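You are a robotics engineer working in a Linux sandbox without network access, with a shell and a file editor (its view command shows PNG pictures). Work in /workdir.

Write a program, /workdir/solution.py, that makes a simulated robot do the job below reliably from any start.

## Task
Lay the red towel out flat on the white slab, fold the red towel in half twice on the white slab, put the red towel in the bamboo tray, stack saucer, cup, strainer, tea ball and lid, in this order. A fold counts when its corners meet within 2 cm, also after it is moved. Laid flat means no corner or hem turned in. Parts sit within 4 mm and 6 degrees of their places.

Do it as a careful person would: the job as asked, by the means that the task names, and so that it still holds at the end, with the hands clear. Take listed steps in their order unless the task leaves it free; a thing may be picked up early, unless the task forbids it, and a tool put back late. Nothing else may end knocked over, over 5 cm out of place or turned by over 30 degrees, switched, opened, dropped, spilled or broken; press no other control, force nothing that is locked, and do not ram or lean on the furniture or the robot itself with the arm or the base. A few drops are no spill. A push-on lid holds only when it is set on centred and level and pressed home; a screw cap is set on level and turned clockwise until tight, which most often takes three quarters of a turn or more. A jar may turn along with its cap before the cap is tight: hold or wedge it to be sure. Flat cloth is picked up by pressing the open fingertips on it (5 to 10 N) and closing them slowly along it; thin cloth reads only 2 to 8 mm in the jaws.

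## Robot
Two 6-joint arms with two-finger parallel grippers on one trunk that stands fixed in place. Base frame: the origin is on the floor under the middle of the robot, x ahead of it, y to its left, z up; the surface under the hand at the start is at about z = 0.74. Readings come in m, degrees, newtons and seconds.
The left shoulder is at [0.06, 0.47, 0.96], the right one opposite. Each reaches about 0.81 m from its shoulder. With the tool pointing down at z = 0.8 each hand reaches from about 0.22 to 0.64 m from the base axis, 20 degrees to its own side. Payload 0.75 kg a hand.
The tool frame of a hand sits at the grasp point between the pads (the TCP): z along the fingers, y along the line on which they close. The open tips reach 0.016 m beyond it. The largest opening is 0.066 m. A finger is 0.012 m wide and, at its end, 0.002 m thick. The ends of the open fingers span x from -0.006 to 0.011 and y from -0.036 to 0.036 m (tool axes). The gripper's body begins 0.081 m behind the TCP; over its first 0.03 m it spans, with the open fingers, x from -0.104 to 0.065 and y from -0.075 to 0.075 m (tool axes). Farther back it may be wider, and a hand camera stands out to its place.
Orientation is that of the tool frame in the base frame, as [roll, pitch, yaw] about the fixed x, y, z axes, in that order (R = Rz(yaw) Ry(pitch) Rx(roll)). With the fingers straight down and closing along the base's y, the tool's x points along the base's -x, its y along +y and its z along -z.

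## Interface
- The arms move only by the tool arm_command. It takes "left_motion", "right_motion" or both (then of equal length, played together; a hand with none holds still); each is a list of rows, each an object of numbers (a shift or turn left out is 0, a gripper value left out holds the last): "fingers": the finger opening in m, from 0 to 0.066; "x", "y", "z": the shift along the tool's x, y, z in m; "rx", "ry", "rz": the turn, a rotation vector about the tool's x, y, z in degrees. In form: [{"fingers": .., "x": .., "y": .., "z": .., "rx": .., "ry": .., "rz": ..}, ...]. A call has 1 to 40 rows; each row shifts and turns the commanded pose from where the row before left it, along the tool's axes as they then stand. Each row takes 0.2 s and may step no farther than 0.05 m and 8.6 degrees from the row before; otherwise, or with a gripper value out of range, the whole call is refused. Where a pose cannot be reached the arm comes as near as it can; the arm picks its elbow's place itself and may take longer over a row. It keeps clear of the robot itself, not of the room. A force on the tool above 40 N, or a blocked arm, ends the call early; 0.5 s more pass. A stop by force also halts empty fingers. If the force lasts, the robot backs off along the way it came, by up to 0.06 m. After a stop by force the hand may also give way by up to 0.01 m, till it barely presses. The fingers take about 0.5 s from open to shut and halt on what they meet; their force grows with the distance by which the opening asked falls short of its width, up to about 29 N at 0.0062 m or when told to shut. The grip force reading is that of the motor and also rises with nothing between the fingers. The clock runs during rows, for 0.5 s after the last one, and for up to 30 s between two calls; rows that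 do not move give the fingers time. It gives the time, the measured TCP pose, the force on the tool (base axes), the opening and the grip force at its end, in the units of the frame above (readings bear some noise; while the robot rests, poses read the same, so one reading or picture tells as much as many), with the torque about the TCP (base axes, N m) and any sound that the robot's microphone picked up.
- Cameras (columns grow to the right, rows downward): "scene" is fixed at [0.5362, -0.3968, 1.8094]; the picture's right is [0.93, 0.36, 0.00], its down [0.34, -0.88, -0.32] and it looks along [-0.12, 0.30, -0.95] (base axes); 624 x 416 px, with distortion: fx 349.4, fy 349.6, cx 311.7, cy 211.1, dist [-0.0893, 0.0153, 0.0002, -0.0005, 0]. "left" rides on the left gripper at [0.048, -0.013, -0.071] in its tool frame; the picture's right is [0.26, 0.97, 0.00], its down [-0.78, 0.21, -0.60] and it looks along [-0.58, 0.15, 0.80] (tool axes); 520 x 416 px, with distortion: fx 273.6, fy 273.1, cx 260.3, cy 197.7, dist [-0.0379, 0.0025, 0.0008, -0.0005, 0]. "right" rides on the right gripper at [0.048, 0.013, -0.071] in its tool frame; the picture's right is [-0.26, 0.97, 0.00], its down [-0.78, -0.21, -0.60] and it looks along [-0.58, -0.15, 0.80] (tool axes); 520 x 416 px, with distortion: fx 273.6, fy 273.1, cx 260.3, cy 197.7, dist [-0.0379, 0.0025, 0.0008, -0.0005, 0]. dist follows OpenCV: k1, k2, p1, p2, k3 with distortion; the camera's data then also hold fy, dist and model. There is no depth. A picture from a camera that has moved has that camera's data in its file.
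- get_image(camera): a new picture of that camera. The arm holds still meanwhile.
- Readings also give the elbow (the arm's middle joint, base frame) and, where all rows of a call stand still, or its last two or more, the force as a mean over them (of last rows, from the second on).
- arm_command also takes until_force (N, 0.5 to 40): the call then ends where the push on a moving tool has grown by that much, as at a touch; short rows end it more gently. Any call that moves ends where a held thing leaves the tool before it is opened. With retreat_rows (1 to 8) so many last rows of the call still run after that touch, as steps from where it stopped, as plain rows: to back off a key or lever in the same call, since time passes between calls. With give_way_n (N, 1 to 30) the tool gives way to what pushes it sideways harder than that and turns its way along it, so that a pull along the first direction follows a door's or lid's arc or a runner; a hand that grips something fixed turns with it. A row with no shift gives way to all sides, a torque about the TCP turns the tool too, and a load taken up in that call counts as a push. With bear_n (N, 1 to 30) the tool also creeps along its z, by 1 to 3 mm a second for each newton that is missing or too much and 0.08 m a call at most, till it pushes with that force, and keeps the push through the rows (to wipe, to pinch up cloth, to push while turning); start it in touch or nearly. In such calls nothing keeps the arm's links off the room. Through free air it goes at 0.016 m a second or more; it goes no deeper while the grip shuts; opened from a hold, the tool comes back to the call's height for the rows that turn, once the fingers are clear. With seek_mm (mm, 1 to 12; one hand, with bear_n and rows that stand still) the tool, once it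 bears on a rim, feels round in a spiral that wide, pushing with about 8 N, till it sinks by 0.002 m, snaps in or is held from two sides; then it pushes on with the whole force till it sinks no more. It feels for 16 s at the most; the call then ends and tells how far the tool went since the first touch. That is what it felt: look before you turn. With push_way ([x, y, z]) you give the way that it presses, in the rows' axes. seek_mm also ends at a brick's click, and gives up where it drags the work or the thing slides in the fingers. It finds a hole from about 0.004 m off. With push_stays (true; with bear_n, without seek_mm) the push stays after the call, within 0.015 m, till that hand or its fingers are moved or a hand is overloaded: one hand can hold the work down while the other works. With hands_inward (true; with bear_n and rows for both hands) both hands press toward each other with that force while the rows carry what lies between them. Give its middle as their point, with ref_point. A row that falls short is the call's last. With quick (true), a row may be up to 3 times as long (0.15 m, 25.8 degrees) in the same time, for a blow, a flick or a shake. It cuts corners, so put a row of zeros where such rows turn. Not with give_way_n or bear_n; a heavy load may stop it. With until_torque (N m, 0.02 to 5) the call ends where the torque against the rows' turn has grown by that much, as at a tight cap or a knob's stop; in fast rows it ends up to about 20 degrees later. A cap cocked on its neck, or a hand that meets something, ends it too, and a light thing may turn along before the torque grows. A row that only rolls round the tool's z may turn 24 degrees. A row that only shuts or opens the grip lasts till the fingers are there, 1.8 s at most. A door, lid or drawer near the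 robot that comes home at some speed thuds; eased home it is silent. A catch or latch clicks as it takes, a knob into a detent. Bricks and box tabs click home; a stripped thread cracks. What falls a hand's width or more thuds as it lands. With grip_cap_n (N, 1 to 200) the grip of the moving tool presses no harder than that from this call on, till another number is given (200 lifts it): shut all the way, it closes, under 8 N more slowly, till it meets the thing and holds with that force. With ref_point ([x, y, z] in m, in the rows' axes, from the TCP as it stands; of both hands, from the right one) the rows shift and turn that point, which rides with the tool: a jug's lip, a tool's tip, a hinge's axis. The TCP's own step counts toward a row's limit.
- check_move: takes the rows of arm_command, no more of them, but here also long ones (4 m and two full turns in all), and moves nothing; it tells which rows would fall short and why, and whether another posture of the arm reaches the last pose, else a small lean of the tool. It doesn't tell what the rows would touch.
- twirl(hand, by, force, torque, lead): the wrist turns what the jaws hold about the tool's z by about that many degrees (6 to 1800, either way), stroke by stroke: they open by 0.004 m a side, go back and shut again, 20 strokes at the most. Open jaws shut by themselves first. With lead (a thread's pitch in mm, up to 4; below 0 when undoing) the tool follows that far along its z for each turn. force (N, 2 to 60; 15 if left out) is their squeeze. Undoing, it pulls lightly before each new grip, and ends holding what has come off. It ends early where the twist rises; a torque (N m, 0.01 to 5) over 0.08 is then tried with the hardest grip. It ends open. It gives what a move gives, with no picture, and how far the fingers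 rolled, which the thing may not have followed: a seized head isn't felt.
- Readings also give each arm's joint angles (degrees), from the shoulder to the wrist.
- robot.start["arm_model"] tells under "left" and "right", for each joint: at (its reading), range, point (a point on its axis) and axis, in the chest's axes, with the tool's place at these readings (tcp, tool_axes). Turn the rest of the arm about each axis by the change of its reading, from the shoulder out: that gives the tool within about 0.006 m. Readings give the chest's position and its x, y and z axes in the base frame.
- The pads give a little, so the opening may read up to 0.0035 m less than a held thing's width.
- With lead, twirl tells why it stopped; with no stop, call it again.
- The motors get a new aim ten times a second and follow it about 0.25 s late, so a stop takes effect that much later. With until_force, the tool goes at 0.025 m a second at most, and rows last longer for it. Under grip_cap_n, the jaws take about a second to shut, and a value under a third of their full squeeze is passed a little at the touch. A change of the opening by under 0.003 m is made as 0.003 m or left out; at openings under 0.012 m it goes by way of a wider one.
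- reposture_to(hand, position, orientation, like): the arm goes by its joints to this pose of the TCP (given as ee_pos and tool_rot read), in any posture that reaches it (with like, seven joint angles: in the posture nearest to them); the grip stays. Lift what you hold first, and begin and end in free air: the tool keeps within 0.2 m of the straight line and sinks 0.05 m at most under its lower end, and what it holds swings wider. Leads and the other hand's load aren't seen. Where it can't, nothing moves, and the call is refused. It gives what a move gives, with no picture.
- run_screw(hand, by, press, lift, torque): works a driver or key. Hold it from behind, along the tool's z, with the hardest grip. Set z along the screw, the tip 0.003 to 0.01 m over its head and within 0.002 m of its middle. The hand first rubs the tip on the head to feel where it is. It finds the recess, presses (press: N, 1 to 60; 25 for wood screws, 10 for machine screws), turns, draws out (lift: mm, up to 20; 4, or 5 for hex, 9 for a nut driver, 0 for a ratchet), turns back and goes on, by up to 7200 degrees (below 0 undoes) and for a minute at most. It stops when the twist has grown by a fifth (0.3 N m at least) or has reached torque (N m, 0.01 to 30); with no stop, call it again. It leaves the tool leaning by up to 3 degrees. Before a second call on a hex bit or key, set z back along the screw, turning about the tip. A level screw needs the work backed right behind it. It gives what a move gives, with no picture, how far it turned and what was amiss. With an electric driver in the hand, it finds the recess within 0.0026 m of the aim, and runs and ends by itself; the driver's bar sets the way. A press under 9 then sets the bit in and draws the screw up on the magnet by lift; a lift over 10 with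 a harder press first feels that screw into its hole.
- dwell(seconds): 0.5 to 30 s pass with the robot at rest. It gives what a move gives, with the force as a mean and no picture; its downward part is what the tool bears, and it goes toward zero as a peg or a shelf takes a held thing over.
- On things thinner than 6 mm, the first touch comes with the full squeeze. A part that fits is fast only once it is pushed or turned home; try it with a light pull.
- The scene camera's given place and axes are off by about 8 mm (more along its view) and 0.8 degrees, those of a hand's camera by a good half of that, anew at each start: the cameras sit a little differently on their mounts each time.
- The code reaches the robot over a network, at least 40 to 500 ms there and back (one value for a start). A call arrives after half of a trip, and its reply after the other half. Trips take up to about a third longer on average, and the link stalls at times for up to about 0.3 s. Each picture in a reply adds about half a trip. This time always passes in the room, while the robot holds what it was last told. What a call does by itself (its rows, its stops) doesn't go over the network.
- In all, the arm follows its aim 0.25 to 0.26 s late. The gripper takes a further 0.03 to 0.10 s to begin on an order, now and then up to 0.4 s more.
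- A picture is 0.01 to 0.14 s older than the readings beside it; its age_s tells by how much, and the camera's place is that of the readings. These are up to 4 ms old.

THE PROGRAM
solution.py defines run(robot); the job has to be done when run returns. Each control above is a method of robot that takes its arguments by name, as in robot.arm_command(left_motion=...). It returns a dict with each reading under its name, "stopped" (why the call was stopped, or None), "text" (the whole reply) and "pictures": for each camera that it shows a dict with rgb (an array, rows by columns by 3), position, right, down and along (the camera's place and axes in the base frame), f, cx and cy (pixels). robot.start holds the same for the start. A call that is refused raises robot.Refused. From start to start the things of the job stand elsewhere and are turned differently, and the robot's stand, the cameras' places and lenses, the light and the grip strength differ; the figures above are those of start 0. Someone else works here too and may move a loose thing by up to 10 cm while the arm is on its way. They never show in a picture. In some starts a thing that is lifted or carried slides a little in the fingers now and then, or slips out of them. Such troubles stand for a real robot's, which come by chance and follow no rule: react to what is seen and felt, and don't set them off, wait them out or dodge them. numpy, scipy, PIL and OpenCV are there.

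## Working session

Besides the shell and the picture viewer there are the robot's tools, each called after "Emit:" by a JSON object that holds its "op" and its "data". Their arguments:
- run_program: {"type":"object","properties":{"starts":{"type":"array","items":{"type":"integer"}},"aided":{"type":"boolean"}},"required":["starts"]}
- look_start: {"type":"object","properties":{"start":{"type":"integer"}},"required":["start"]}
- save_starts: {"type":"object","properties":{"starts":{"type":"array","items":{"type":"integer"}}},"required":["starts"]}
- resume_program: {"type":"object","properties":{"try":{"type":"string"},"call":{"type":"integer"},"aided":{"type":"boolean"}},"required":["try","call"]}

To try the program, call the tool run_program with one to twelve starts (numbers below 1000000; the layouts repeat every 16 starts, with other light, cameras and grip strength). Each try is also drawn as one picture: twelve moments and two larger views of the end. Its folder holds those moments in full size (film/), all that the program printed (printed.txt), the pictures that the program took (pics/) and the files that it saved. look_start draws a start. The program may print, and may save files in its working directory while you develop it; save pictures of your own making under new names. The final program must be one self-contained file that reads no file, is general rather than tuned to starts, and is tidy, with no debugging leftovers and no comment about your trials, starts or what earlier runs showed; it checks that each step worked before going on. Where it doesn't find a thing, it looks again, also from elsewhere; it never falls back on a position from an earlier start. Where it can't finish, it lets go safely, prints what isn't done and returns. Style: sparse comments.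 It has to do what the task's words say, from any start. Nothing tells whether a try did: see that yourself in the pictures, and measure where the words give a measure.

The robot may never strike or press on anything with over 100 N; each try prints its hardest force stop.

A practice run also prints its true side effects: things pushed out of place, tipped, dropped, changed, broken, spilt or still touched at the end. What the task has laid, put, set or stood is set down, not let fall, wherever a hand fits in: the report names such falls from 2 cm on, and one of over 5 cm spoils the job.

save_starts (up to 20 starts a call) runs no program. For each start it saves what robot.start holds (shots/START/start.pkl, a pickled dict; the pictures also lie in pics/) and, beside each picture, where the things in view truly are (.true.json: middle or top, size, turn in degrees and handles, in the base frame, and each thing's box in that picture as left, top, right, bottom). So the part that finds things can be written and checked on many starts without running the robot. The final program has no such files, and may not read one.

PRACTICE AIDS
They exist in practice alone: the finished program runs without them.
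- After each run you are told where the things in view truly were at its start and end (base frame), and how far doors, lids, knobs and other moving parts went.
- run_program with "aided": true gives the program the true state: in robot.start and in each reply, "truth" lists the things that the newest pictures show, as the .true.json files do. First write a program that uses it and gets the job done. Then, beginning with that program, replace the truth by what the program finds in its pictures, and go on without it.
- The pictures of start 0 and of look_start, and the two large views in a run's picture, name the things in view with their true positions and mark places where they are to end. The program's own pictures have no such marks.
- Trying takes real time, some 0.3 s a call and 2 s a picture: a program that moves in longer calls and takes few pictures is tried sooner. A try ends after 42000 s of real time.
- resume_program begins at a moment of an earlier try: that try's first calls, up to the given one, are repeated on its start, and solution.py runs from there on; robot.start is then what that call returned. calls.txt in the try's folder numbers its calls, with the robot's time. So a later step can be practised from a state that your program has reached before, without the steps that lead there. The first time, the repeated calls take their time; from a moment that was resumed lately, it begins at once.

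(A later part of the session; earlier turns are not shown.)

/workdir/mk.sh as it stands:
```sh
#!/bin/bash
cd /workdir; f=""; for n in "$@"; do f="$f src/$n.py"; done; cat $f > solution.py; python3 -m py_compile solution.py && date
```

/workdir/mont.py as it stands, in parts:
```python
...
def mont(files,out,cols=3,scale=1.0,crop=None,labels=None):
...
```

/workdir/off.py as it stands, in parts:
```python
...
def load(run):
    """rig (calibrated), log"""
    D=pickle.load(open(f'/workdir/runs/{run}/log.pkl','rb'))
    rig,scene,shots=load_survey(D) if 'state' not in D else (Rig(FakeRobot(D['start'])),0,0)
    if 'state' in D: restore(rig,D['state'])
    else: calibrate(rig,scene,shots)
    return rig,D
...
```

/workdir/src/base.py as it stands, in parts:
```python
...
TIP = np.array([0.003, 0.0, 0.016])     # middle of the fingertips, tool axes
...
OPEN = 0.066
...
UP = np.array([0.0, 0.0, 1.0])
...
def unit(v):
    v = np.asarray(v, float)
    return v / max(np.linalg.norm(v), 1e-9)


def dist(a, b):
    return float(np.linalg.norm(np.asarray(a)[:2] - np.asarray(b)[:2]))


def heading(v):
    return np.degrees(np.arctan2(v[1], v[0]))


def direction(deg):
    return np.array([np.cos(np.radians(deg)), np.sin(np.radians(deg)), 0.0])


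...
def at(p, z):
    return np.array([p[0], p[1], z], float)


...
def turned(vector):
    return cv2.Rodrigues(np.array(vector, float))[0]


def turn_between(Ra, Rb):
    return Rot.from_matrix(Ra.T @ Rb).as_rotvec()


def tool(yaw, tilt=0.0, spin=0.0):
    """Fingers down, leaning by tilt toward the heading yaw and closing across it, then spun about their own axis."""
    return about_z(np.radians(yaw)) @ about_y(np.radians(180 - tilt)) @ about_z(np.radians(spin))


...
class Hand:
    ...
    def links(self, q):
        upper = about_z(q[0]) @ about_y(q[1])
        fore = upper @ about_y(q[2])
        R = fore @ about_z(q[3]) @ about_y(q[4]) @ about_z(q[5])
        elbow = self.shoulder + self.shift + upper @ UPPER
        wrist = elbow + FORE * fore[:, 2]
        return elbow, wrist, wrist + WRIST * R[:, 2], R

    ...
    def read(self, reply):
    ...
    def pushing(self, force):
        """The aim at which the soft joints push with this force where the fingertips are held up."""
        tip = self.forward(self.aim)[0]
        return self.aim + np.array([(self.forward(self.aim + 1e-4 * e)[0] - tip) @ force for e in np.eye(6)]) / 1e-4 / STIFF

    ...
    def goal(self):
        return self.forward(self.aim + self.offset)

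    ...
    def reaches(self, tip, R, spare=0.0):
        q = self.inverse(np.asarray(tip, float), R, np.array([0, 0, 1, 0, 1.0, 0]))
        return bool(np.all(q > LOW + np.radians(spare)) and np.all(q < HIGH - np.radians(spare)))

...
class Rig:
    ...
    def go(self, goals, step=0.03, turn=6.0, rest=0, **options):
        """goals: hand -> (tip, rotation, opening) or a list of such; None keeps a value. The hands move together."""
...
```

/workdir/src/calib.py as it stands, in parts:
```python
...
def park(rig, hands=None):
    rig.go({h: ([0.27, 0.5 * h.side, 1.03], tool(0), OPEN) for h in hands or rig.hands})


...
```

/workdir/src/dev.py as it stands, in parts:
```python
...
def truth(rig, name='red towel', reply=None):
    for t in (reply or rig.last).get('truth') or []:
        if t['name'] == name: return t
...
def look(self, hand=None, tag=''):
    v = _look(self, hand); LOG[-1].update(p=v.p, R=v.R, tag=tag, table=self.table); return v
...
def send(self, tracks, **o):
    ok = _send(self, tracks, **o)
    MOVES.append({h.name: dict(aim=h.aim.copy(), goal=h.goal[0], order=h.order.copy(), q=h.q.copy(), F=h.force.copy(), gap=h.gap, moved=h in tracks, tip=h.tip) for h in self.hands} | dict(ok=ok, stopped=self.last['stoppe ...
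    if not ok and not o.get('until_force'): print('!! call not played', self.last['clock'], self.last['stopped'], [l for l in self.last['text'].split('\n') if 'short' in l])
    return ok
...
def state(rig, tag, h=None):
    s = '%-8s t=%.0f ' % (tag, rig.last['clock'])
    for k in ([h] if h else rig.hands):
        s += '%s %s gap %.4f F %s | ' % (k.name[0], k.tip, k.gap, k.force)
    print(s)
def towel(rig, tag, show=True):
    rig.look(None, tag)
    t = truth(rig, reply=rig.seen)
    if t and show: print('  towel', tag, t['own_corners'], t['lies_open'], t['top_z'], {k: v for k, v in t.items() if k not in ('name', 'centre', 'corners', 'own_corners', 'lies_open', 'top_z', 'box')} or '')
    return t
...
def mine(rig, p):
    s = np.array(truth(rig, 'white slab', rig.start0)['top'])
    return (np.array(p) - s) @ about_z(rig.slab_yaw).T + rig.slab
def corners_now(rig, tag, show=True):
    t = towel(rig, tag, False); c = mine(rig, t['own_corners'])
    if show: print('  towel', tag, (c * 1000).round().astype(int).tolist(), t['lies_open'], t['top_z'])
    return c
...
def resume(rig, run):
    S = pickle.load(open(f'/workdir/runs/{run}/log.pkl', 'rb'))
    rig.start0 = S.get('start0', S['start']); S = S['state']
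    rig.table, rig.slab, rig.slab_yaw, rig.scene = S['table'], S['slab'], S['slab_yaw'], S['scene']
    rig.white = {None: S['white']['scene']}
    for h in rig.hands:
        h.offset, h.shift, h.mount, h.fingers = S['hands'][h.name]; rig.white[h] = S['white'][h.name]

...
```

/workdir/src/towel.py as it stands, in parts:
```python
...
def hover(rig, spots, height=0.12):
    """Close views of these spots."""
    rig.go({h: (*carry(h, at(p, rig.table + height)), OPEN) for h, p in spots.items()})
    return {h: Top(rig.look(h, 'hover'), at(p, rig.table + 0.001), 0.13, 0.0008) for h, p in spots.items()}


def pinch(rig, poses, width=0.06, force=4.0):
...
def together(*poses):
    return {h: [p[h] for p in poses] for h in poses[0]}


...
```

View /workdir/v/m.png

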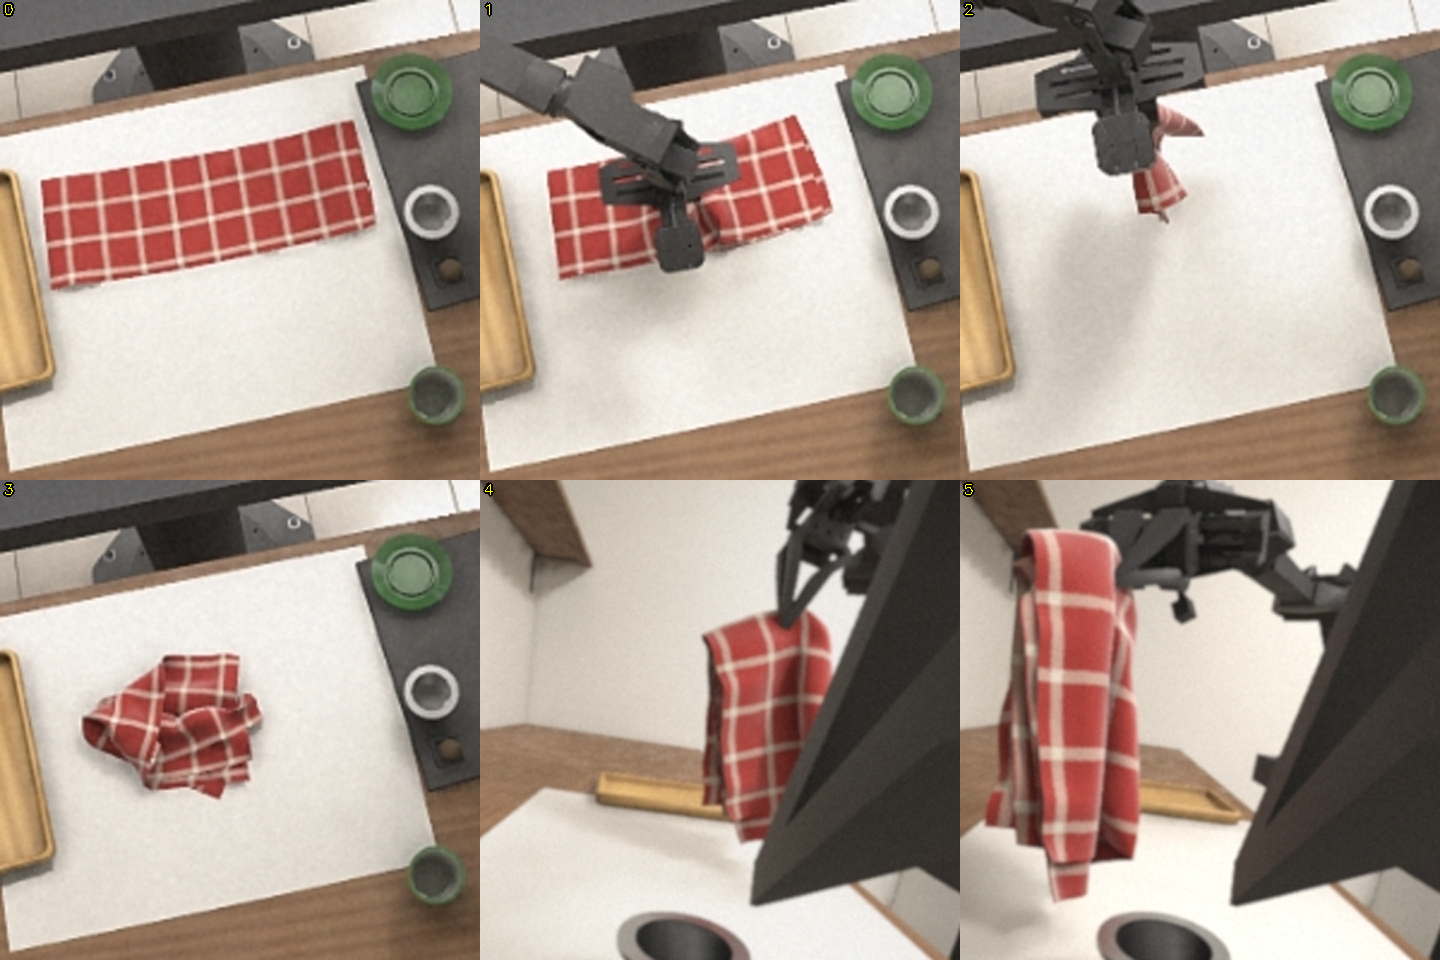

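```bash
cd /workdir && cat > lay.py <<'EOF'
import json,glob,numpy as np,cv2
from mont import mont
def things(s):
    T={}
    for f in glob.glob(f'/workdir/shots/{s}/pics/*.true.json'):
        d=json.load(open(f))
        for t in (d if isinstance(d,list) else d.get('things',d)): T[t['name']]=t
    return T
if __name__=='__main__':
  ims=[]
  for s in range(16):
    T=things(s)
    im=np.full((300,520,3),255,np.uint8)
    P=lambda p:(int(260-p[1]*400),int(330-p[0]*400+20))
    def rect(c,size,yaw,col):
        a=np.radians(yaw);R=np.array([[np.cos(a),-np.sin(a)],[np.sin(a),np.cos(a)]])
        q=np.array([[-1,-1],[1,-1],[1,1],[-1,1]])*np.array(size[:2])/2@R.T+c[:2]
        cv2.polylines(im,[np.array([P(k) for k in q])],True,col,1);return q
    sl=T['white slab'];rect(sl['top'],sl['size'],sl['yaw'],(150,150,150))
    tr=T['towel tray'];q=rect(tr['top'],[0.2,0.26],tr['yaw'],(0,150,220))
    b=T.get('tea board');qb=rect(b['centre'],b['size'],b['yaw'],(0,0,0)) if b else None
    for n,t in T.items():
        if 'green' in n or 'tea s' in n or 'ball' in n:
            cv2.circle(im,P(t['centre']),int(t['size'][0]*200),(0,150,0),1);cv2.putText(im,n.split()[-1][:2],(P(t['centre'])[0]-7,P(t['centre'])[1]+4),0,0.35,(0,0,0))
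    if 'red towel' in T: cv2.polylines(im,[np.array([P(k) for k in T['red towel']['corners']])],True,(0,0,255),1)
    for y in (-.47,.47): cv2.circle(im,P((0.06,y)),int(0.585*400),(255,200,200),1)
    print(s,'slab',sl['top'][:2],'tray',tr['top'][:2],tr['yaw'],'ymax %.3f'%q[:,1].max(),'board ymin',None if qb is None else round(qb[:,1].min(),3), b and (b['centre'][:2],b['yaw']))
    ims.append(im[:,30:490])
  mont(ims,'v/m.png',4,0.85)
EOF
python3 lay.py
```

```text
0 slab [0.448, -0.02] tray [0.464, -0.36] -104.0 ymax -0.232 board ymin 0.24 ([0.423, 0.325], -90.0)
1 slab [0.448, -0.02] tray [0.408, -0.339] -89.0 ymax -0.237 board ymin 0.233 ([0.402, 0.323], -92.0)
2 slab [0.448, 0.03] tray [0.466, -0.365] -78.0 ymax -0.240 board ymin 0.29 ([0.423, 0.375], -90.0)
3 slab [0.448, -0.02] tray [0.44, -0.411] -95.0 ymax -0.300 board ymin 0.214 ([0.476, 0.307], -87.0)
4 slab [0.448, 0.03] tray [0.437, -0.258] -76.0 ymax -0.130 board ymin 0.268 ([0.412, 0.358], -88.0)
5 slab [0.498, -0.02] tray [0.433, -0.326] -94.0 ymax -0.217 board ymin 0.238 ([0.484, 0.323], -90.0)
6 slab [0.498, -0.02] tray [0.459, -0.415] -82.0 ymax -0.298 board ymin 0.237 ([0.453, 0.322], -90.0)
7 slab [0.448, 0.03] tray [0.386, -0.348] -88.0 ymax -0.244 board ymin 0.279 ([0.399, 0.367], -91.0)
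8 slab [0.498, -0.07] tray [0.457, -0.425] -86.0 ymax -0.316 board ymin 0.16 ([0.515, 0.255], -86.0)
9 slab [0.448, -0.02] tray [0.435, -0.298] -84.0 ymax -0.185 board ymin None None
10 slab [0.448, -0.02] tray [0.421, -0.305] -81.0 ymax -0.186 board ymin 0.202 ([0.405, 0.295], -87.0)
11 slab [0.498, 0.03] tray [0.462, -0.335] -120.0 ymax -0.183 board ymin 0.272 ([0.474, 0.365], -93.0)
12 slab [0.448, 0.08] tray [0.447, -0.323] -94.0 ymax -0.214 board ymin 0.276 ([0.427, 0.386], -80.0)
13 slab [0.498, 0.03] tray [0.5, -0.37] -73.0 ymax -0.236 board ymin None None
14 slab [0.448, -0.02] tray [0.449, -0.399] -77.0 ymax -0.272 board ymin 0.226 ([0.401, 0.316], -88.0)
15 slab [0.498, 0.03] tray [0.483, -0.364] -106.0 ymax -0.232 board ymin 0.28 ([0.478, 0.37], -92.0)
```

View /workdir/v/m.png

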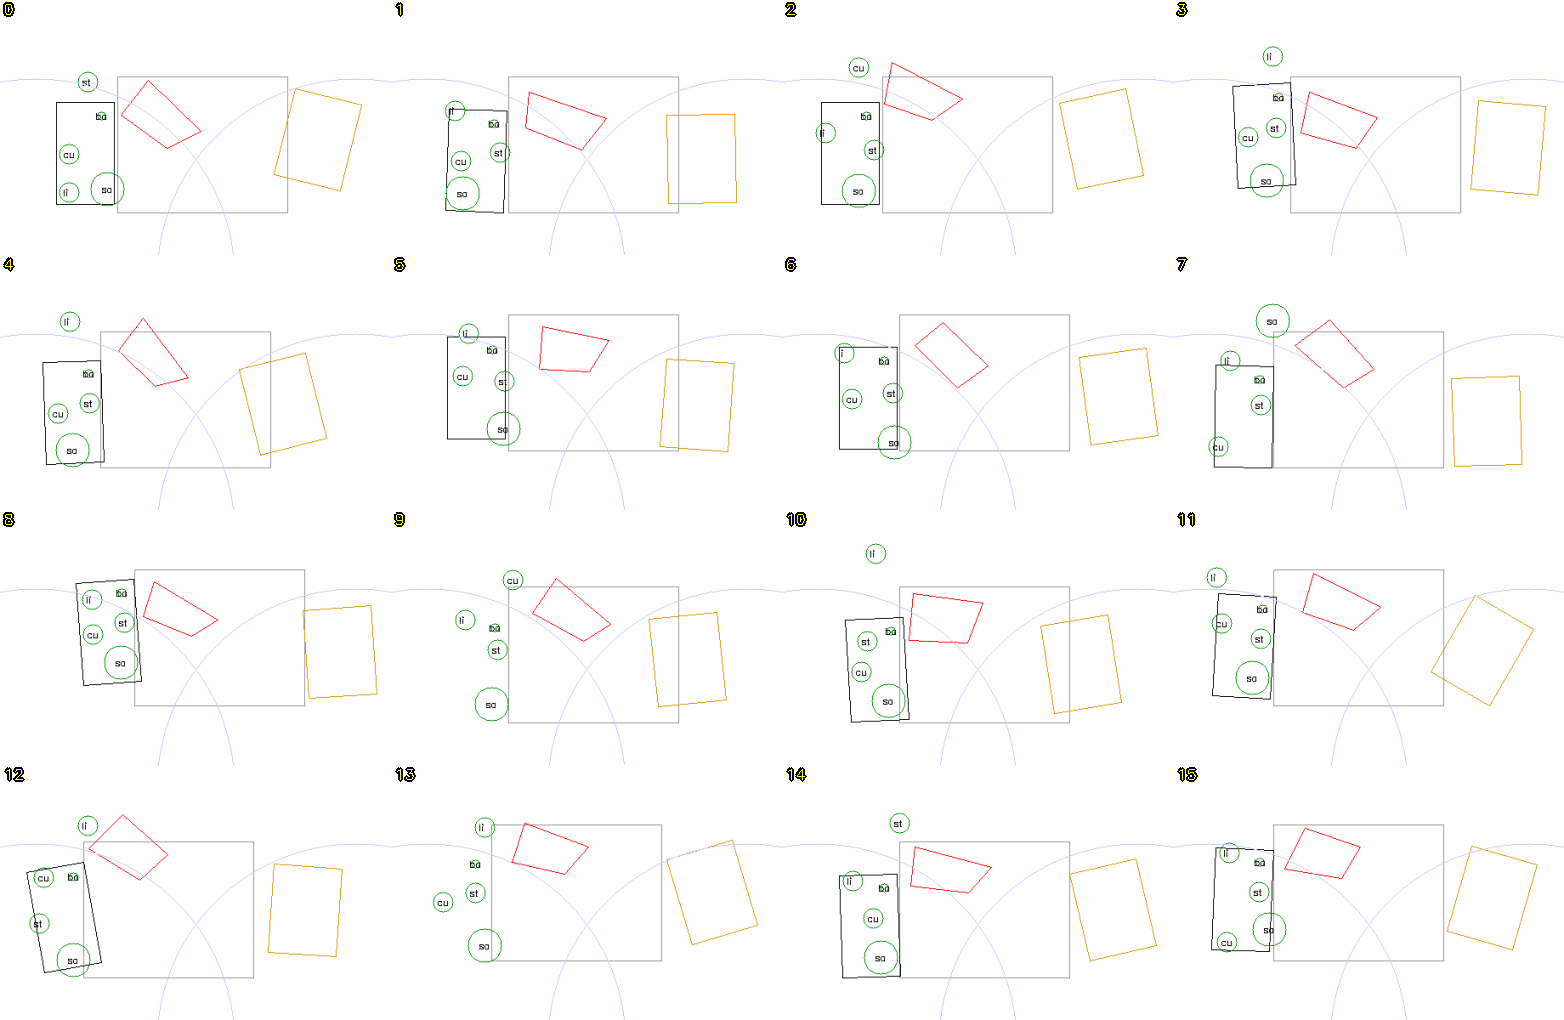

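```bash
cd /workdir && cat > src/e9.py <<'EOF'

import re
def rows_to(h, poses):
    _, _, p, R = h.links(h.order); out = []
    for tip, R2 in poses:
        p2 = np.array(tip) - R2 @ TIP
        out.append(dict(zip(('x', 'y', 'z', 'rx', 'ry', 'rz'), [*map(float, R.T @ (p2 - p)), *map(float, np.degrees(turn_between(R, R2)))]), fingers=0.06))
        p, R = p2, R2
    return out
def job(rig):
    L, R = rig.hands
    rig.slab = rig.slab_yaw = None
    for h in rig.hands: h.fingers = None
    rig.go({h: ([0.40, 0.2 * h.side, 0.9], tool(0), 0.06) for h in rig.hands})
    first = True
    for y, z in ((-0.13, 0.745), (0.0, 0.745), (-0.13, 0.8)):
      for yaw, tilt, spin in ((0, 0, 0), (0, 20, 0), (0, 40, 0), (0, 0, -90), (0, 20, -90), (0, 40, -90), (-25, 40, -90), (0, 0, 180), (25, 35, 0)):
        xs = np.arange(0.38, 0.185, -0.005)
        r = rig.robot.check_move(right_motion=rows_to(R, [([x, y, z], tool(yaw, tilt, spin)) for x in xs]))
        if first: print(r['text'][:600]); first = False
        m = re.search(r'[Rr]ow (\d+)[^\n]*', r['text'])
        print(y, z, yaw, tilt, spin, (round(xs[int(m.group(1)) - 1], 3), m.group(0)[:90]) if m else r['text'][:60])
    for a, b in (((-25, 35, 0), (-25, 0, 0)), ((-25, 20, 0), (-25, 0, 0)), ((-90, 0, 0), (90, 0, 0)), ((-90, 20, 0), (90, 20, 0)), ((-25, 0, 180), (-25, 0, 0))):
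        v = direction(a[0]); C = np.array([0.40, -0.02, 0.745]) if a[0] > -80 else np.array([0.36, 0, 0.745])
        ws = np.arange(0.26, 0.065, -0.005)
        r = rig.robot.check_move(left_motion=rows_to(L, [(C + 0.03 * v - w * v, tool(*a)) if a[0] > -80 else (C - w / 2 * v, tool(*a)) for w in ws]),
                                 right_motion=rows_to(R, [(C + 0.03 * v, tool(*b)) if a[0] > -80 else (C + w / 2 * v, tool(*b)) for w in ws]))
        m = re.search(r'[Rr]ow (\d+)[^\n]*', r['text'])
        print(a, b, (round(ws[int(m.group(1)) - 1], 3), m.group(0)[:150]) if m else r['text'][:60])
EOF
./mk.sh base cam calib cloth dev towel e9
```

```text
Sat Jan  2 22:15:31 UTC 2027
```

Emit:
{"op": "run_program", "data": {"starts": [9], "aided": true}}

```text
start 9: the program ran to its end; ended at 7 s after 33 calls; force stops 0; side effects: none; picture: runs/022_start9/film.png
truly, at the start (base frame, m): red towel middle [0.563, 0.052, 0.76], its own corners [[0.603, 0.163, 0.741], [0.512, 0.047, 0.741], [0.54, -0.07, 0.741], [0.663, 0.089, 0.741]], 22% lying open; white slab top [0.448, -0.02, 0.74], turned -90.0 degrees; towel tray top [0.435, -0.298, 0.746], turned -84.0 degrees; green saucer middle [0.303, 0.278, 0.757], turned -137.0 degrees; green tea cup middle [0.668, 0.216, 0.773], turned -141.0 degrees; tea strainer middle [0.464, 0.261, 0.771], turned 169.0 degrees; pressed tea ball middle [0.53, 0.27, 0.762], turned -87.0 degrees; green cup lid middle [0.551, 0.357, 0.766], turned -88.0 degrees; bamboo tray middle [0.435, -0.298, 0.751], turned -84.0 degrees
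truly, at the end (base frame, m): red towel middle [0.563, 0.052, 0.76], its own corners [[0.603, 0.163, 0.741], [0.512, 0.047, 0.741], [0.54, -0.07, 0.741], [0.663, 0.089, 0.741]], 22% lying open; white slab top [0.448, -0.02, 0.74], turned -90.0 degrees; towel tray top [0.435, -0.298, 0.746], turned -84.0 degrees; green saucer middle [0.303, 0.278, 0.757], turned -137.0 degrees; green tea cup middle [0.668, 0.216, 0.773], turned -141.0 degrees; tea strainer middle [0.464, 0.261, 0.771], turned 169.0 degrees; pressed tea ball middle [0.53, 0.27, 0.762], turned -87.0 degrees; green cup lid middle [0.551, 0.357, 0.766], turned -88.0 degrees; tea board middle [0.415, 0.309, 0.747], turned -86.0 degrees; bamboo tray middle [0.435, -0.298, 0.751], turned -84.0 degrees
, 39 (row 21: th')
0.0 0.745 0 0 -90 (np.float64(0.225), "row 32, 33, 34, 35, 36, 37, 38, 39 (row 32: the arm would meet the robot's body; short by ")
0.0 0.745 0 20 -90 (np.float64(0.28), 'row 21, 22, 23, 24, 25, 26, 27, 28, 29, 30, 31, 32, 33, 34, 35, 36, 37, 38, 39 (row 21: th')
0.0 0.745 0 40 -90 (np.float64(0.3), 'row 17, 18, 19, 20, 21, 22, 23, 24, 25, 26, 27, 28, 29, 30, 31, 32, 33, 34, 35, 36, 37, 38')
0.0 0.745 -25 40 -90 (np.float64(0.29), 'row 19, 20, 21, 22, 23, 24, 25, 26, 27, 28, 29, 30, 31, 32, 33, 34, 35, 36, 37, 38, 39 (ro')
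0.0 0.745 0 0 180 (np.float64(0.2), "row 37, 38, 39 (row 37: the arm would meet the robot's body; short by 0.005 m and 0.0 degr")
0.0 0.745 25 35 0 (np.float64(0.275), 'row 22, 23, 24, 25, 26, 27, 28, 29, 30, 31, 32, 33, 34, 35, 36, 37, 38, 39 (row 22: the ar')
-0.13 0.8 0 0 0 every row is in reach
-0.13 0.8 0 20 0 (np.float64(0.195), "row 38, 39 (row 38: the arm would meet the robot's body; short by 0.005 m and 0.0 degrees;")
-0.13 0.8 0 40 0 (np.float64(0.26), 'row 25, 26, 27, 28, 29, 30, 31, 32, 33, 34, 35, 36, 37, 38, 39 (row 25: the arm would meet')
-0.13 0.8 0 0 -90 (np.float64(0.215), "row 34, 35, 36, 37, 38, 39 (row 34: the arm would meet the robot's body; short by 0.005 m ")
-0.13 0.8 0 20 -90 (np.float64(0.24), "row 29, 30, 31, 32, 33, 34, 35, 36, 37, 38, 39 (row 29: the arm would meet the robot's bod")
-0.13 0.8 0 40 -90 (np.float64(0.295), 'row 18, 19, 20, 21, 22, 23, 24, 25, 26, 27, 28, 29, 30, 31, 32, 33, 34, 35, 36, 37, 38, 39')
-0.13 0.8 -25 40 -90 (np.float64(0.285), 'row 20, 21, 22, 23, 24, 25, 26, 27, 28, 29, 30, 31, 32, 33, 34, 35, 36, 37, 38, 39 (row 20')
-0.13 0.8 0 0 180 every row is in reach
-0.13 0.8 25 35 0 (np.float64(0.225), "row 32, 33, 34, 35, 36, 37, 38, 39 (row 32: the arm would meet the robot's body; short by ")
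(-25, 35, 0) (-25, 0, 0) (np.float64(0.26), 'row 1, 2, 3, 4, 5, 6, 7, 8, 9, 10, 11, 12, 13, 14, 15, 16, 17, 18, 19, 20, 21, 22, 23, 24, 25, 26, 27, 28, 29, 30, 31, 32, 33, 34, 35, 36, 37, 38, 39 ')
(-25, 20, 0) (-25, 0, 0) (np.float64(0.26), 'row 1, 2, 3, 4, 5, 6, 7, 8, 9, 10, 11, 12, 13, 14, 15, 16, 17, 18, 19, 20, 21, 22, 23, 24, 25, 26, 27, 28, 29, 30, 31, 32, 33, 34, 35, 36, 37, 38, 39 ')
(-90, 0, 0) (90, 0, 0) every row is in reach
(-90, 20, 0) (90, 20, 0) every row is in reach
(-25, 0, 180) (-25, 0, 0) (np.float64(0.26), 'row 1, 2, 3, 4, 5, 6, 7, 8, 9, 10, 11, 12, 13, 14, 15, 16, 17, 18, 19, 20, 21, 22, 23, 24, 25, 26, 27, 28, 29, 30, 31, 32, 33, 34, 35, 36, 37, 38, 39 ')
```

```bash
cd /workdir && head -18 runs/022_start9/printed.txt | cut -c1-420 | sed 's/np.float64//; s/, [0-9]*, [0-9]*, [0-9]*//g'
```

```text
right hand would fall short: row 33 (row 33: the arm would meet the robot's body; short by 0.007 m and 0.0 degrees; no clear posture reaches the last pose from here; it does with the tool turned by [0.0, 15.0, 0.0] degrees about the base axes)
-0.13 0.745 0 0 0 ((0.22), "row 33 (row 33: the arm would meet the robot's body; short by 0.00")
-0.13 0.745 0 20 0 ((0.26), 'row 25, 38, 39 (row 25: the arm would meet')
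-0.13 0.745 0 40 0 ((0.28), 'row 21 (row 21: th')
-0.13 0.745 0 0 -90 ((0.225), "row 32, 39 (row 32: the arm would meet the robot's body; short by ")
-0.13 0.745 0 20 -90 ((0.28), 'row 21 (row 21: th')
-0.13 0.745 0 40 -90 ((0.3), 'row 17')
-0.13 0.745 -25 40 -90 ((0.29), 'row 19, 38, 39 (ro')
-0.13 0.745 0 0 180 ((0.2), "row 37, 38, 39 (row 37: the arm would meet the robot's body; short by 0.005 m and 0.0 degr")
-0.13 0.745 25 35 0 ((0.275), 'row 22, 38, 39 (row 22: the ar')
0.0 0.745 0 0 0 ((0.2), "row 37, 38, 39 (row 37: the arm would meet the robot's body; short by 0.004 m and 0.0 degr")
0.0 0.745 0 20 0 ((0.26), 'row 25, 38, 39 (row 25: the arm would meet')
0.0 0.745 0 40 0 ((0.28), 'row 21 (row 21: th')
0.0 0.745 0 0 -90 ((0.225), "row 32, 39 (row 32: the arm would meet the robot's body; short by ")
0.0 0.745 0 20 -90 ((0.28), 'row 21 (row 21: th')
0.0 0.745 0 40 -90 ((0.3), 'row 17')
0.0 0.745 -25 40 -90 ((0.29), 'row 19, 38, 39 (ro')
0.0 0.745 0 0 180 ((0.2), "row 37, 38, 39 (row 37: the arm would meet the robot's body; short by 0.005 m and 0.0 degr")
```

```bash
cd /workdir && cat > src/e8.py <<'EOF'

def job(rig):
    L, R = rig.hands
    resume(rig, '020_start9'); s = rig.slab
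    c = corners_now(rig, 'begin')
    mid = at(c.mean(0) - [0.067, 0, 0], rig.table + 0.001)
    def pair(C, yaw, splay, tilt, w=0.116):
        e = direction(yaw); d = direction(yaw - 90)
        T = turned(np.radians(tilt) * np.cross(UP, d))
        return {L: (C - w / 2 * e, T @ tool(yaw, splay[0])), R: (C + w / 2 * e, T @ tool(yaw, splay[1]))}
    P = pair(mid, 0, (43, 9), 0)
    print([h.reaches(*P[h], 2) for h in P])
    rig.go({L: (P[L][0] + [0, 0.2, 0.12], P[L][1], OPEN), R: (P[R][0] + [0, -0.2, 0.12], P[R][1], OPEN)})
    rig.go({h: (p + 0.12 * UP, Rt) for h, (p, Rt) in P.items()})
    ok = pinch(rig, P, width=0.06, force=6)
    corners_now(rig, 'pinched'); state(rig, 'pinched')
    if not ok: return
    z = rig.table
    A = lambda x, y, h, yaw, sp, t: pair(np.array([x, y, z + h]), yaw, sp, t)
    rig.go(A(*mid[:2], 0.21, 0, (43, 9), 0), step=0.02)
    corners_now(rig, 'hang'); state(rig, 'hang')
    path = [A(0.42, -0.01, 0.21, -30, (40, 6), 0), A(0.47, -0.02, 0.21, -60, (38, 4), 5), A(0.54, -0.03, 0.21, -90, (35, 0), 20)]
    print([[h.reaches(*p[h], 2) for h in p] for p in path])
    rig.go(together(*path), step=0.015, turn=4)
    corners_now(rig, 'hang2'); state(rig, 'hang2')
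    B = lambda x, h, t: A(x, -0.03, h, -90, (35, 0), t)
    path = [B(0.54, 0.155, 20), B(0.47, 0.12, 20), B(0.37, 0.03, 30), B(0.34, 0.014, 32)]
    print([[h.reaches(*p[h], 2) for h in p] for p in path])
    rig.go(together(*path), step=0.015)
    corners_now(rig, 'laid'); state(rig, 'laid')
    rig.go({h: [(None, None, 0.012), (None, None, 0.022), (h.goal[0] + [-0.03, 0, 0.004],), (h.goal[0] + [-0.035, 0, 0.06],)] for h in rig.hands}, step=0.015, free=False)
    park(rig, [L])
    hover(rig, {R: np.array([0.45, -0.03, z])})
    park(rig, [R])
    corners_now(rig, 'fold'); print(truth(rig, reply=rig.seen))
EOF
./mk.sh base cam calib cloth dev towel e8
```

```text
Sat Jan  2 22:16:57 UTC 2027
```

Emit:
{"op": "resume_program", "data": {"try": "020_start9", "call": 151, "aided": true}}

```text
start 9: the program ran to its end; ended at 309 s after 25 calls; force stops 0; side effects: none; picture: runs/023_start9/film.png
truly, at the start (base frame, m): red towel middle [0.563, 0.052, 0.76], its own corners [[0.603, 0.163, 0.741], [0.512, 0.047, 0.741], [0.54, -0.07, 0.741], [0.663, 0.089, 0.741]], 22% lying open; white slab top [0.448, -0.02, 0.74], turned -90.0 degrees; towel tray top [0.435, -0.298, 0.746], turned -84.0 degrees; green saucer middle [0.303, 0.278, 0.757], turned -137.0 degrees; green tea cup middle [0.668, 0.216, 0.773], turned -141.0 degrees; tea strainer middle [0.464, 0.261, 0.771], turned 169.0 degrees; pressed tea ball middle [0.53, 0.27, 0.762], turned -87.0 degrees; green cup lid middle [0.551, 0.357, 0.766], turned -88.0 degrees; bamboo tray middle [0.435, -0.298, 0.751], turned -84.0 degrees
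truly, at the end (base frame, m): red towel middle [0.409, -0.035, 0.747], its own corners [[0.492, -0.109, 0.742], [0.502, -0.087, 0.758], [0.512, -0.067, 0.749], [0.516, -0.075, 0.741]], 27% lying open; white slab top [0.448, -0.02, 0.74], turned -90.0 degrees; towel tray top [0.432, -0.307, 0.746], turned -86.0 degrees; green saucer middle [0.303, 0.278, 0.757], turned -137.0 degrees; green tea cup middle [0.668, 0.216, 0.773], turned -141.0 degrees; tea strainer middle [0.464, 0.261, 0.771], turned 169.0 degrees; pressed tea ball middle [0.53, 0.27, 0.762], turned -87.0 degrees; green cup lid middle [0.551, 0.357, 0.766], turned -88.0 degrees; tea board middle [0.415, 0.309, 0.747], turned -86.0 degrees; bamboo tray middle [0.432, -0.307, 0.751], turned -86.0 degrees
  towel begin [[454, -190, 744], [453, 202, 750], [450, 204, 742], [452, -187, 742]] 0.51 0.751
[True, False]
!! call not played 269.1 stopped in row 9 (left hand): the held thing left the tool; the commanded pose is now the measured one []
  pinch left down [ 2.5 -2.6  5.5] shut [ 1.8 -1.4  5.3] gap 0.0029 t 271.1
  pinch right down [ 1.1 -0.   2. ] shut [ 0.9 -0.3  1.8] gap 0.0049 t 271.1
  towel pinched [[462, -148, 744], [465, 158, 751], [458, 174, 744], [457, -152, 745]] 0.42 0.792
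pinched  t=273 l [0.3275 0.0093 0.7747] gap 0.0027 F [ 2.7 -9.2 -5.8] | r [0.4395 0.0074 0.7733] gap 0.0042 F [ 5.   7.4 -5.3] | 
  towel hang [[465, -19, 782], [457, 5, 786], [439, -3, 763], [439, -23, 761]] 0.06 0.963
hang     t=275 l [0.3237 0.0076 0.9492] gap 0.0027 F [ 1.5 -0.3 -5.1] | r [ 0.43   -0.0127  0.9423] gap 0.0042 F [ 2.   2.6 -3.3] | 
[[True, False], [True, False], [True, True]]
  towel hang2 [[535, -118, 784], [549, -109, 788], [548, -88, 768], [529, -90, 766]] 0.07 0.967
hang2    t=281 l [0.5371 0.0246 0.9505] gap 0.0029 F [-10.1   6.8  -1.4] | r [ 0.5383 -0.0853  0.9468] gap 0.0038 F [ 8.7 10.5  0.1] | 
[[True, True], [True, True], [False, False], [True, True]]
  towel laid [[493, -105, 741], [502, -83, 756], [512, -62, 750], [517, -71, 740]] 0.25 0.783
laid     t=287 l [0.3197 0.0146 0.7531] gap 0.0029 F [ 0.3 -2.9  4.5] | r [ 0.3468 -0.0893  0.7577] gap 0.0038 F [1.8 2.1 1.9] | 
  towel fold [[493, -105, 741], [503, -83, 757], [512, -63, 748], [517, -71, 740]] 0.27 0.781
{'name': 'red towel', 'centre': [0.409, -0.035, 0.747], 'corners': [[0.303, 0.02, 0.749], [0.317, -0.109, 0.763], [0.492, -0.109, 0.742], [0.499, 0.036, 0.766]], 'top_z': 0.781, 'own_corners': [[0.492, -0.109, 0.742], [0.502, -0.087, 0.758], [0.512, -0.067, 0.749], [0.516, -0.075, 0.741]], 'lies_open': 0.27}
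```

```bash
cd /workdir && cat > z.py <<'EOF'
import pickle,cv2,numpy as np,sys
from mont import mont
# z.py tags runs : scene pictures zoomed round the towel, hand pictures whole
ims=[];lab=[]
for s in sys.argv[2:]:
    D=pickle.load(open(f'runs/{s}/log.pkl','rb'))
    for k,d in enumerate(D['pics']):
        if any(d['tag'].startswith(t) for t in sys.argv[1].split(',')):
            im=d['pic']['rgb'][...,::-1]
            if d['cam']=='scene':
                t=next((t for t in d['truth'] or [] if t['name']=='red towel'),None)
                b=t['box'] if t and 'box' in t else None
                if b is None:
                    f=im.astype(float);m=(f[...,2]>1.7*f[...,1])&(f[...,2]>90)&(f[...,1]<1.25*f[...,0]);ys,xs=np.nonzero(m);c=(np.median(xs),np.median(ys)) if len(xs) else (312,208)
                else: c=((b[0]+b[2])/2,(b[1]+b[3])/2)
                x=int(np.clip(c[0]-100,0,424));y=int(np.clip(c[1]-80,0,256))
                im=cv2.resize(im[y:y+160,x:x+200],(520,416),interpolation=cv2.INTER_CUBIC)
            ims.append(im);lab.append(f"{s[:3]}.{s[9:]} #{k} {d['tag']} {d['cam'][0]}")
n=len(ims);mont(ims,'v/m.png',3 if n<7 else 4 if n<13 else 5,0.9 if n<7 else 0.7 if n<13 else 0.58,labels=lab)
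EOF
python3 z.py shut,pinched,hang,laid,hover,fold 023_start9
```

```text
(no output)
```

View /workdir/v/m.png

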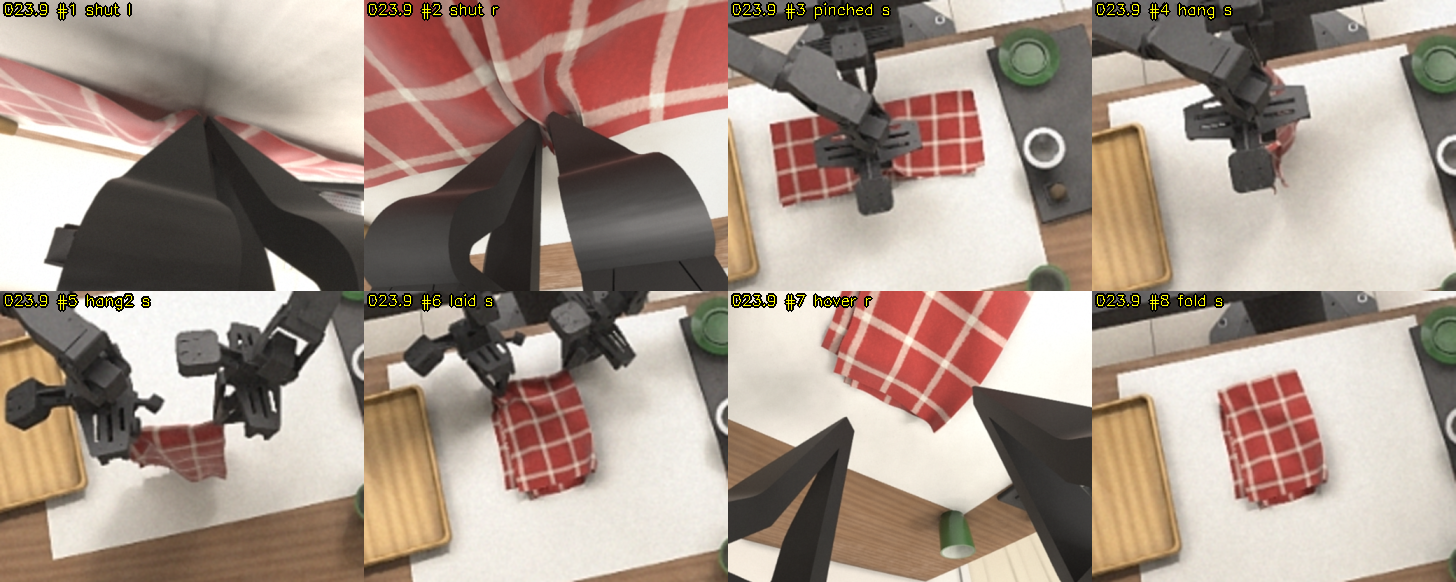

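```bash
cd /workdir && cat >> src/dev.py <<'EOF'

def variant():
    lines = open('/workdir/variant.txt').read().strip().split('\n')
    open('/workdir/variant.txt', 'w').write('\n'.join(lines[1:]) + '\n')
    print('VARIANT', lines[0]); return eval(lines[0])
def spreadof(rig, tag):
    t = towel(rig, tag, False); c = mine(rig, t['own_corners'])
    d = max(dist(a, b) for a in c for b in c)
    print('  %s spread %.0f' % (tag, d * 1000), ((c - at(c.mean(0), rig.table)) * 1000).round().astype(int).tolist(), 'at', c.mean(0)[:2].round(3), t['lies_open'], t['top_z'])
    return c, mine(rig, t['corners'])
def press_open(rig, hands, to=0.064, force=3):
    down = {h: h.aim for h in hands}
    rig.send({h: [(h.pushing(-force * UP), o) for o in np.linspace(0, to, int(to / 0.008) + 1)] for h in hands}, free=False)
    for h in hands: h.aim = down[h]
    rig.go({h: (h.goal[0] + 0.05 * UP,) for h in hands}, step=0.015)
EOF
cat > src/e10.py <<'EOF'

def job(rig):
    L, R = rig.hands
    resume(rig, '023_start9'); V = variant(); z = rig.table
    c, box = spreadof(rig, 'begin')
    mid = at(box.mean(0), z + 0.003); tray = mine(rig, [0.432, -0.307, 0.746]); shift = tray - mid
    rig.go({L: ([0.62, 0.1, 0.85], tool(-110, 55))} if 0 else {L: ([0.45, 0.22, 0.86], tool(-90, 55))})
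    if V['t'] == 'mid':
        p, Rt = mid, tool(V['yaw'])
    elif V['t'] == 'edge':
        p, Rt = mid + [0, -0.048, 0], tool(90)
    else:
        inward = unit([-0.8, 0.6, 0]); p = at(c.mean(0), z) + 0.03 * inward; Rt = tool(heading(-inward))
    rig.go({R: (p + 0.12 * UP, Rt, OPEN)})
    if not pinch(rig, {R: (p, Rt)}, width=0.062, force=V.get('f', 6)): return
    spreadof(rig, 'pinched')
    H = V['h']
    if V['t'] == 'corner':
        way = [p + [0, -0.03, H], p + [0.0, -0.2, H], p + shift + [0, 0, 0.03], p + shift]
    else:
        way = [p + [0, -0.02 * (V['t'] == 'edge'), H], p + shift * [1, 0.5, 0] + H * UP, p + shift + [0, 0.03 * (V['t'] == 'edge'), H * 0.7], p + shift + 0.003 * UP]
    for k, w in enumerate(way):
        rig.go({R: (w,)}, step=0.015, free=k < 3); rig.look(L, 'side')
    spreadof(rig, 'down')
    press_open(rig, [R])
    hover(rig, {R: tray + [0.04, 0, 0]})
    park(rig, [R])
    spreadof(rig, 'end')
EOF
printf "dict(t='mid',yaw=0,h=0.07)\ndict(t='edge',h=0.07)\ndict(t='corner',h=0.07)\n" > variant.txt; ./mk.sh base cam calib cloth dev towel e10; tail -1 runs/023_start9/calls.txt
```

```text
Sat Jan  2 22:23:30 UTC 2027
176 308.5 s get_image
```

Emit:
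{"op": "resume_program", "data": {"try": "023_start9", "call": 176, "aided": true}}

```text
start 9: the program ran to its end; ended at 356 s after 26 calls; force stops 0; side effects: none; picture: runs/024_start9/film.png
truly, at the start (base frame, m): red towel middle [0.563, 0.052, 0.76], its own corners [[0.603, 0.163, 0.741], [0.512, 0.047, 0.741], [0.54, -0.07, 0.741], [0.663, 0.089, 0.741]], 22% lying open; white slab top [0.448, -0.02, 0.74], turned -90.0 degrees; towel tray top [0.435, -0.298, 0.746], turned -84.0 degrees; green saucer middle [0.303, 0.278, 0.757], turned -137.0 degrees; green tea cup middle [0.668, 0.216, 0.773], turned -141.0 degrees; tea strainer middle [0.464, 0.261, 0.771], turned 169.0 degrees; pressed tea ball middle [0.53, 0.27, 0.762], turned -87.0 degrees; green cup lid middle [0.551, 0.357, 0.766], turned -88.0 degrees; bamboo tray middle [0.435, -0.298, 0.751], turned -84.0 degrees
truly, at the end (base frame, m): red towel middle [0.424, -0.236, 0.755], its own corners [[0.505, -0.14, 0.741], [0.501, -0.376, 0.751], [0.507, -0.282, 0.747], [0.486, -0.103, 0.741]], 38% lying open; white slab top [0.448, -0.02, 0.74], turned -90.0 degrees; towel tray top [0.432, -0.307, 0.746], turned -86.0 degrees; green saucer middle [0.303, 0.278, 0.757], turned -137.0 degrees; green tea cup middle [0.668, 0.216, 0.773], turned -141.0 degrees; tea strainer middle [0.464, 0.261, 0.771], turned 169.0 degrees; pressed tea ball middle [0.53, 0.27, 0.762], turned -87.0 degrees; green cup lid middle [0.551, 0.357, 0.766], turned -88.0 degrees; tea board middle [0.415, 0.309, 0.747], turned -86.0 degrees; bamboo tray middle [0.432, -0.307, 0.751], turned -86.0 degrees
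VARIANT dict(t='mid',yaw=0,h=0.07)
  begin spread 47 [[-13, -25, 2], [-3, -3, 18], [6, 18, 9], [10, 10, 1]] at [ 0.506 -0.08 ] 0.27 0.781
!! call not played 322.3 stopped in row 5 (right hand): the held thing left the tool; the commanded pose is now the measured one []
!! call not played 324.4 stopped in row 4 (right hand): the held thing left the tool; the commanded pose is now the measured one []
  pinch right down [ 2.6 -1.9  0.6] shut [ 3.6 -3.8 -0.1] gap 0.0094 t 331.2
  pinched spread 45 [[-1, -24, 2], [-21, -3, 7], [1, 17, 5], [21, 10, 1]] at [ 0.494 -0.08 ] 0.23 0.801
  down spread 259 [[10, 79, 1], [-16, -144, 10], [12, -50, 7], [-7, 115, 1]] at [ 0.495 -0.213] 0.33 0.796
  end spread 273 [[4, 85, 1], [3, -151, 11], [8, -57, 7], [-15, 122, 1]] at [ 0.502 -0.221] 0.38 0.793
```

Emit:
{"op": "resume_program", "data": {"try": "023_start9", "call": 176, "aided": true}}

```text
start 9: the program ran to its end; ended at 345 s after 27 calls; force stops 0; side effects: none; picture: runs/025_start9/film.png
truly, at the start (base frame, m): red towel middle [0.563, 0.052, 0.76], its own corners [[0.603, 0.163, 0.741], [0.512, 0.047, 0.741], [0.54, -0.07, 0.741], [0.663, 0.089, 0.741]], 22% lying open; white slab top [0.448, -0.02, 0.74], turned -90.0 degrees; towel tray top [0.435, -0.298, 0.746], turned -84.0 degrees; green saucer middle [0.303, 0.278, 0.757], turned -137.0 degrees; green tea cup middle [0.668, 0.216, 0.773], turned -141.0 degrees; tea strainer middle [0.464, 0.261, 0.771], turned 169.0 degrees; pressed tea ball middle [0.53, 0.27, 0.762], turned -87.0 degrees; green cup lid middle [0.551, 0.357, 0.766], turned -88.0 degrees; bamboo tray middle [0.435, -0.298, 0.751], turned -84.0 degrees
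truly, at the end (base frame, m): red towel middle [0.443, -0.294, 0.764], its own corners [[0.47, -0.256, 0.747], [0.518, -0.351, 0.749], [0.546, -0.306, 0.748], [0.519, -0.3, 0.747]], 19% lying open; white slab top [0.448, -0.02, 0.74], turned -90.0 degrees; towel tray top [0.432, -0.307, 0.746], turned -86.0 degrees; green saucer middle [0.303, 0.278, 0.757], turned -137.0 degrees; green tea cup middle [0.668, 0.216, 0.773], turned -141.0 degrees; tea strainer middle [0.464, 0.261, 0.771], turned 169.0 degrees; pressed tea ball middle [0.53, 0.27, 0.762], turned -87.0 degrees; green cup lid middle [0.551, 0.357, 0.766], turned -88.0 degrees; tea board middle [0.415, 0.309, 0.747], turned -86.0 degrees; bamboo tray middle [0.432, -0.307, 0.751], turned -86.0 degrees
VARIANT dict(t='edge',h=0.07)
  begin spread 47 [[-13, -25, 2], [-3, -3, 18], [6, 18, 9], [10, 10, 1]] at [ 0.506 -0.08 ] 0.27 0.781
  pinch right down [ 0.1 -0.9  1. ] shut [-0.4  1.4  0.5] gap 0.0097 t 326.1
  pinched spread 53 [[-10, -20, 1], [-31, -2, 17], [19, 15, 11], [21, 7, 1]] at [ 0.467 -0.1  ] 0.21 0.813
  down spread 99 [[-33, 51, 7], [-9, -45, 23], [33, -8, 10], [9, 2, 7]] at [ 0.499 -0.305] 0.16 0.81
  end spread 106 [[-44, 47, 7], [5, -48, 9], [33, -2, 8], [6, 3, 7]] at [ 0.516 -0.299] 0.19 0.806
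```

Emit:
{"op": "resume_program", "data": {"try": "023_start9", "call": 176, "aided": true}}

```text
start 9: the program ran to its end; ended at 348 s after 24 calls; force stops 0; side effects: none; picture: runs/026_start9/film.png
truly, at the start (base frame, m): red towel middle [0.563, 0.052, 0.76], its own corners [[0.603, 0.163, 0.741], [0.512, 0.047, 0.741], [0.54, -0.07, 0.741], [0.663, 0.089, 0.741]], 22% lying open; white slab top [0.448, -0.02, 0.74], turned -90.0 degrees; towel tray top [0.435, -0.298, 0.746], turned -84.0 degrees; green saucer middle [0.303, 0.278, 0.757], turned -137.0 degrees; green tea cup middle [0.668, 0.216, 0.773], turned -141.0 degrees; tea strainer middle [0.464, 0.261, 0.771], turned 169.0 degrees; pressed tea ball middle [0.53, 0.27, 0.762], turned -87.0 degrees; green cup lid middle [0.551, 0.357, 0.766], turned -88.0 degrees; bamboo tray middle [0.435, -0.298, 0.751], turned -84.0 degrees
truly, at the end (base frame, m): red towel middle [0.483, -0.182, 0.758], its own corners [[0.533, -0.103, 0.741], [0.521, -0.351, 0.753], [0.551, -0.324, 0.757], [0.535, -0.067, 0.741]], 31% lying open; white slab top [0.448, -0.02, 0.74], turned -90.0 degrees; towel tray top [0.432, -0.307, 0.746], turned -86.0 degrees; green saucer middle [0.303, 0.278, 0.757], turned -137.0 degrees; green tea cup middle [0.668, 0.216, 0.773], turned -141.0 degrees; tea strainer middle [0.464, 0.261, 0.771], turned 169.0 degrees; pressed tea ball middle [0.53, 0.27, 0.762], turned -87.0 degrees; green cup lid middle [0.551, 0.357, 0.766], turned -88.0 degrees; tea board middle [0.415, 0.309, 0.747], turned -86.0 degrees; bamboo tray middle [0.432, -0.307, 0.751], turned -86.0 degrees
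VARIANT dict(t='corner',h=0.07)
  begin spread 47 [[-13, -25, 2], [-3, -3, 18], [6, 18, 9], [10, 10, 1]] at [ 0.506 -0.08 ] 0.27 0.781
  pinch right down [2.4 0.5 3.4] shut [3.  1.5 3.2] gap 0.0081 t 327.5
  pinched spread 35 [[-4, -23, 3], [-15, 10, 65], [3, 8, 28], [15, 5, 1]] at [ 0.505 -0.076] 0.24 0.805
  down spread 268 [[-1, 106, 1], [-9, -125, 38], [9, -125, 18], [1, 143, 1]] at [ 0.534 -0.206] 0.3 0.791
  end spread 284 [[-3, 108, 1], [-13, -140, 13], [17, -113, 17], [-1, 144, 1]] at [ 0.537 -0.207] 0.31 0.793
```

```bash
cd /workdir && python3 z.py shut,pinched,down,end 024_start9 025_start9 026_start9
```

```text
(no output)
```

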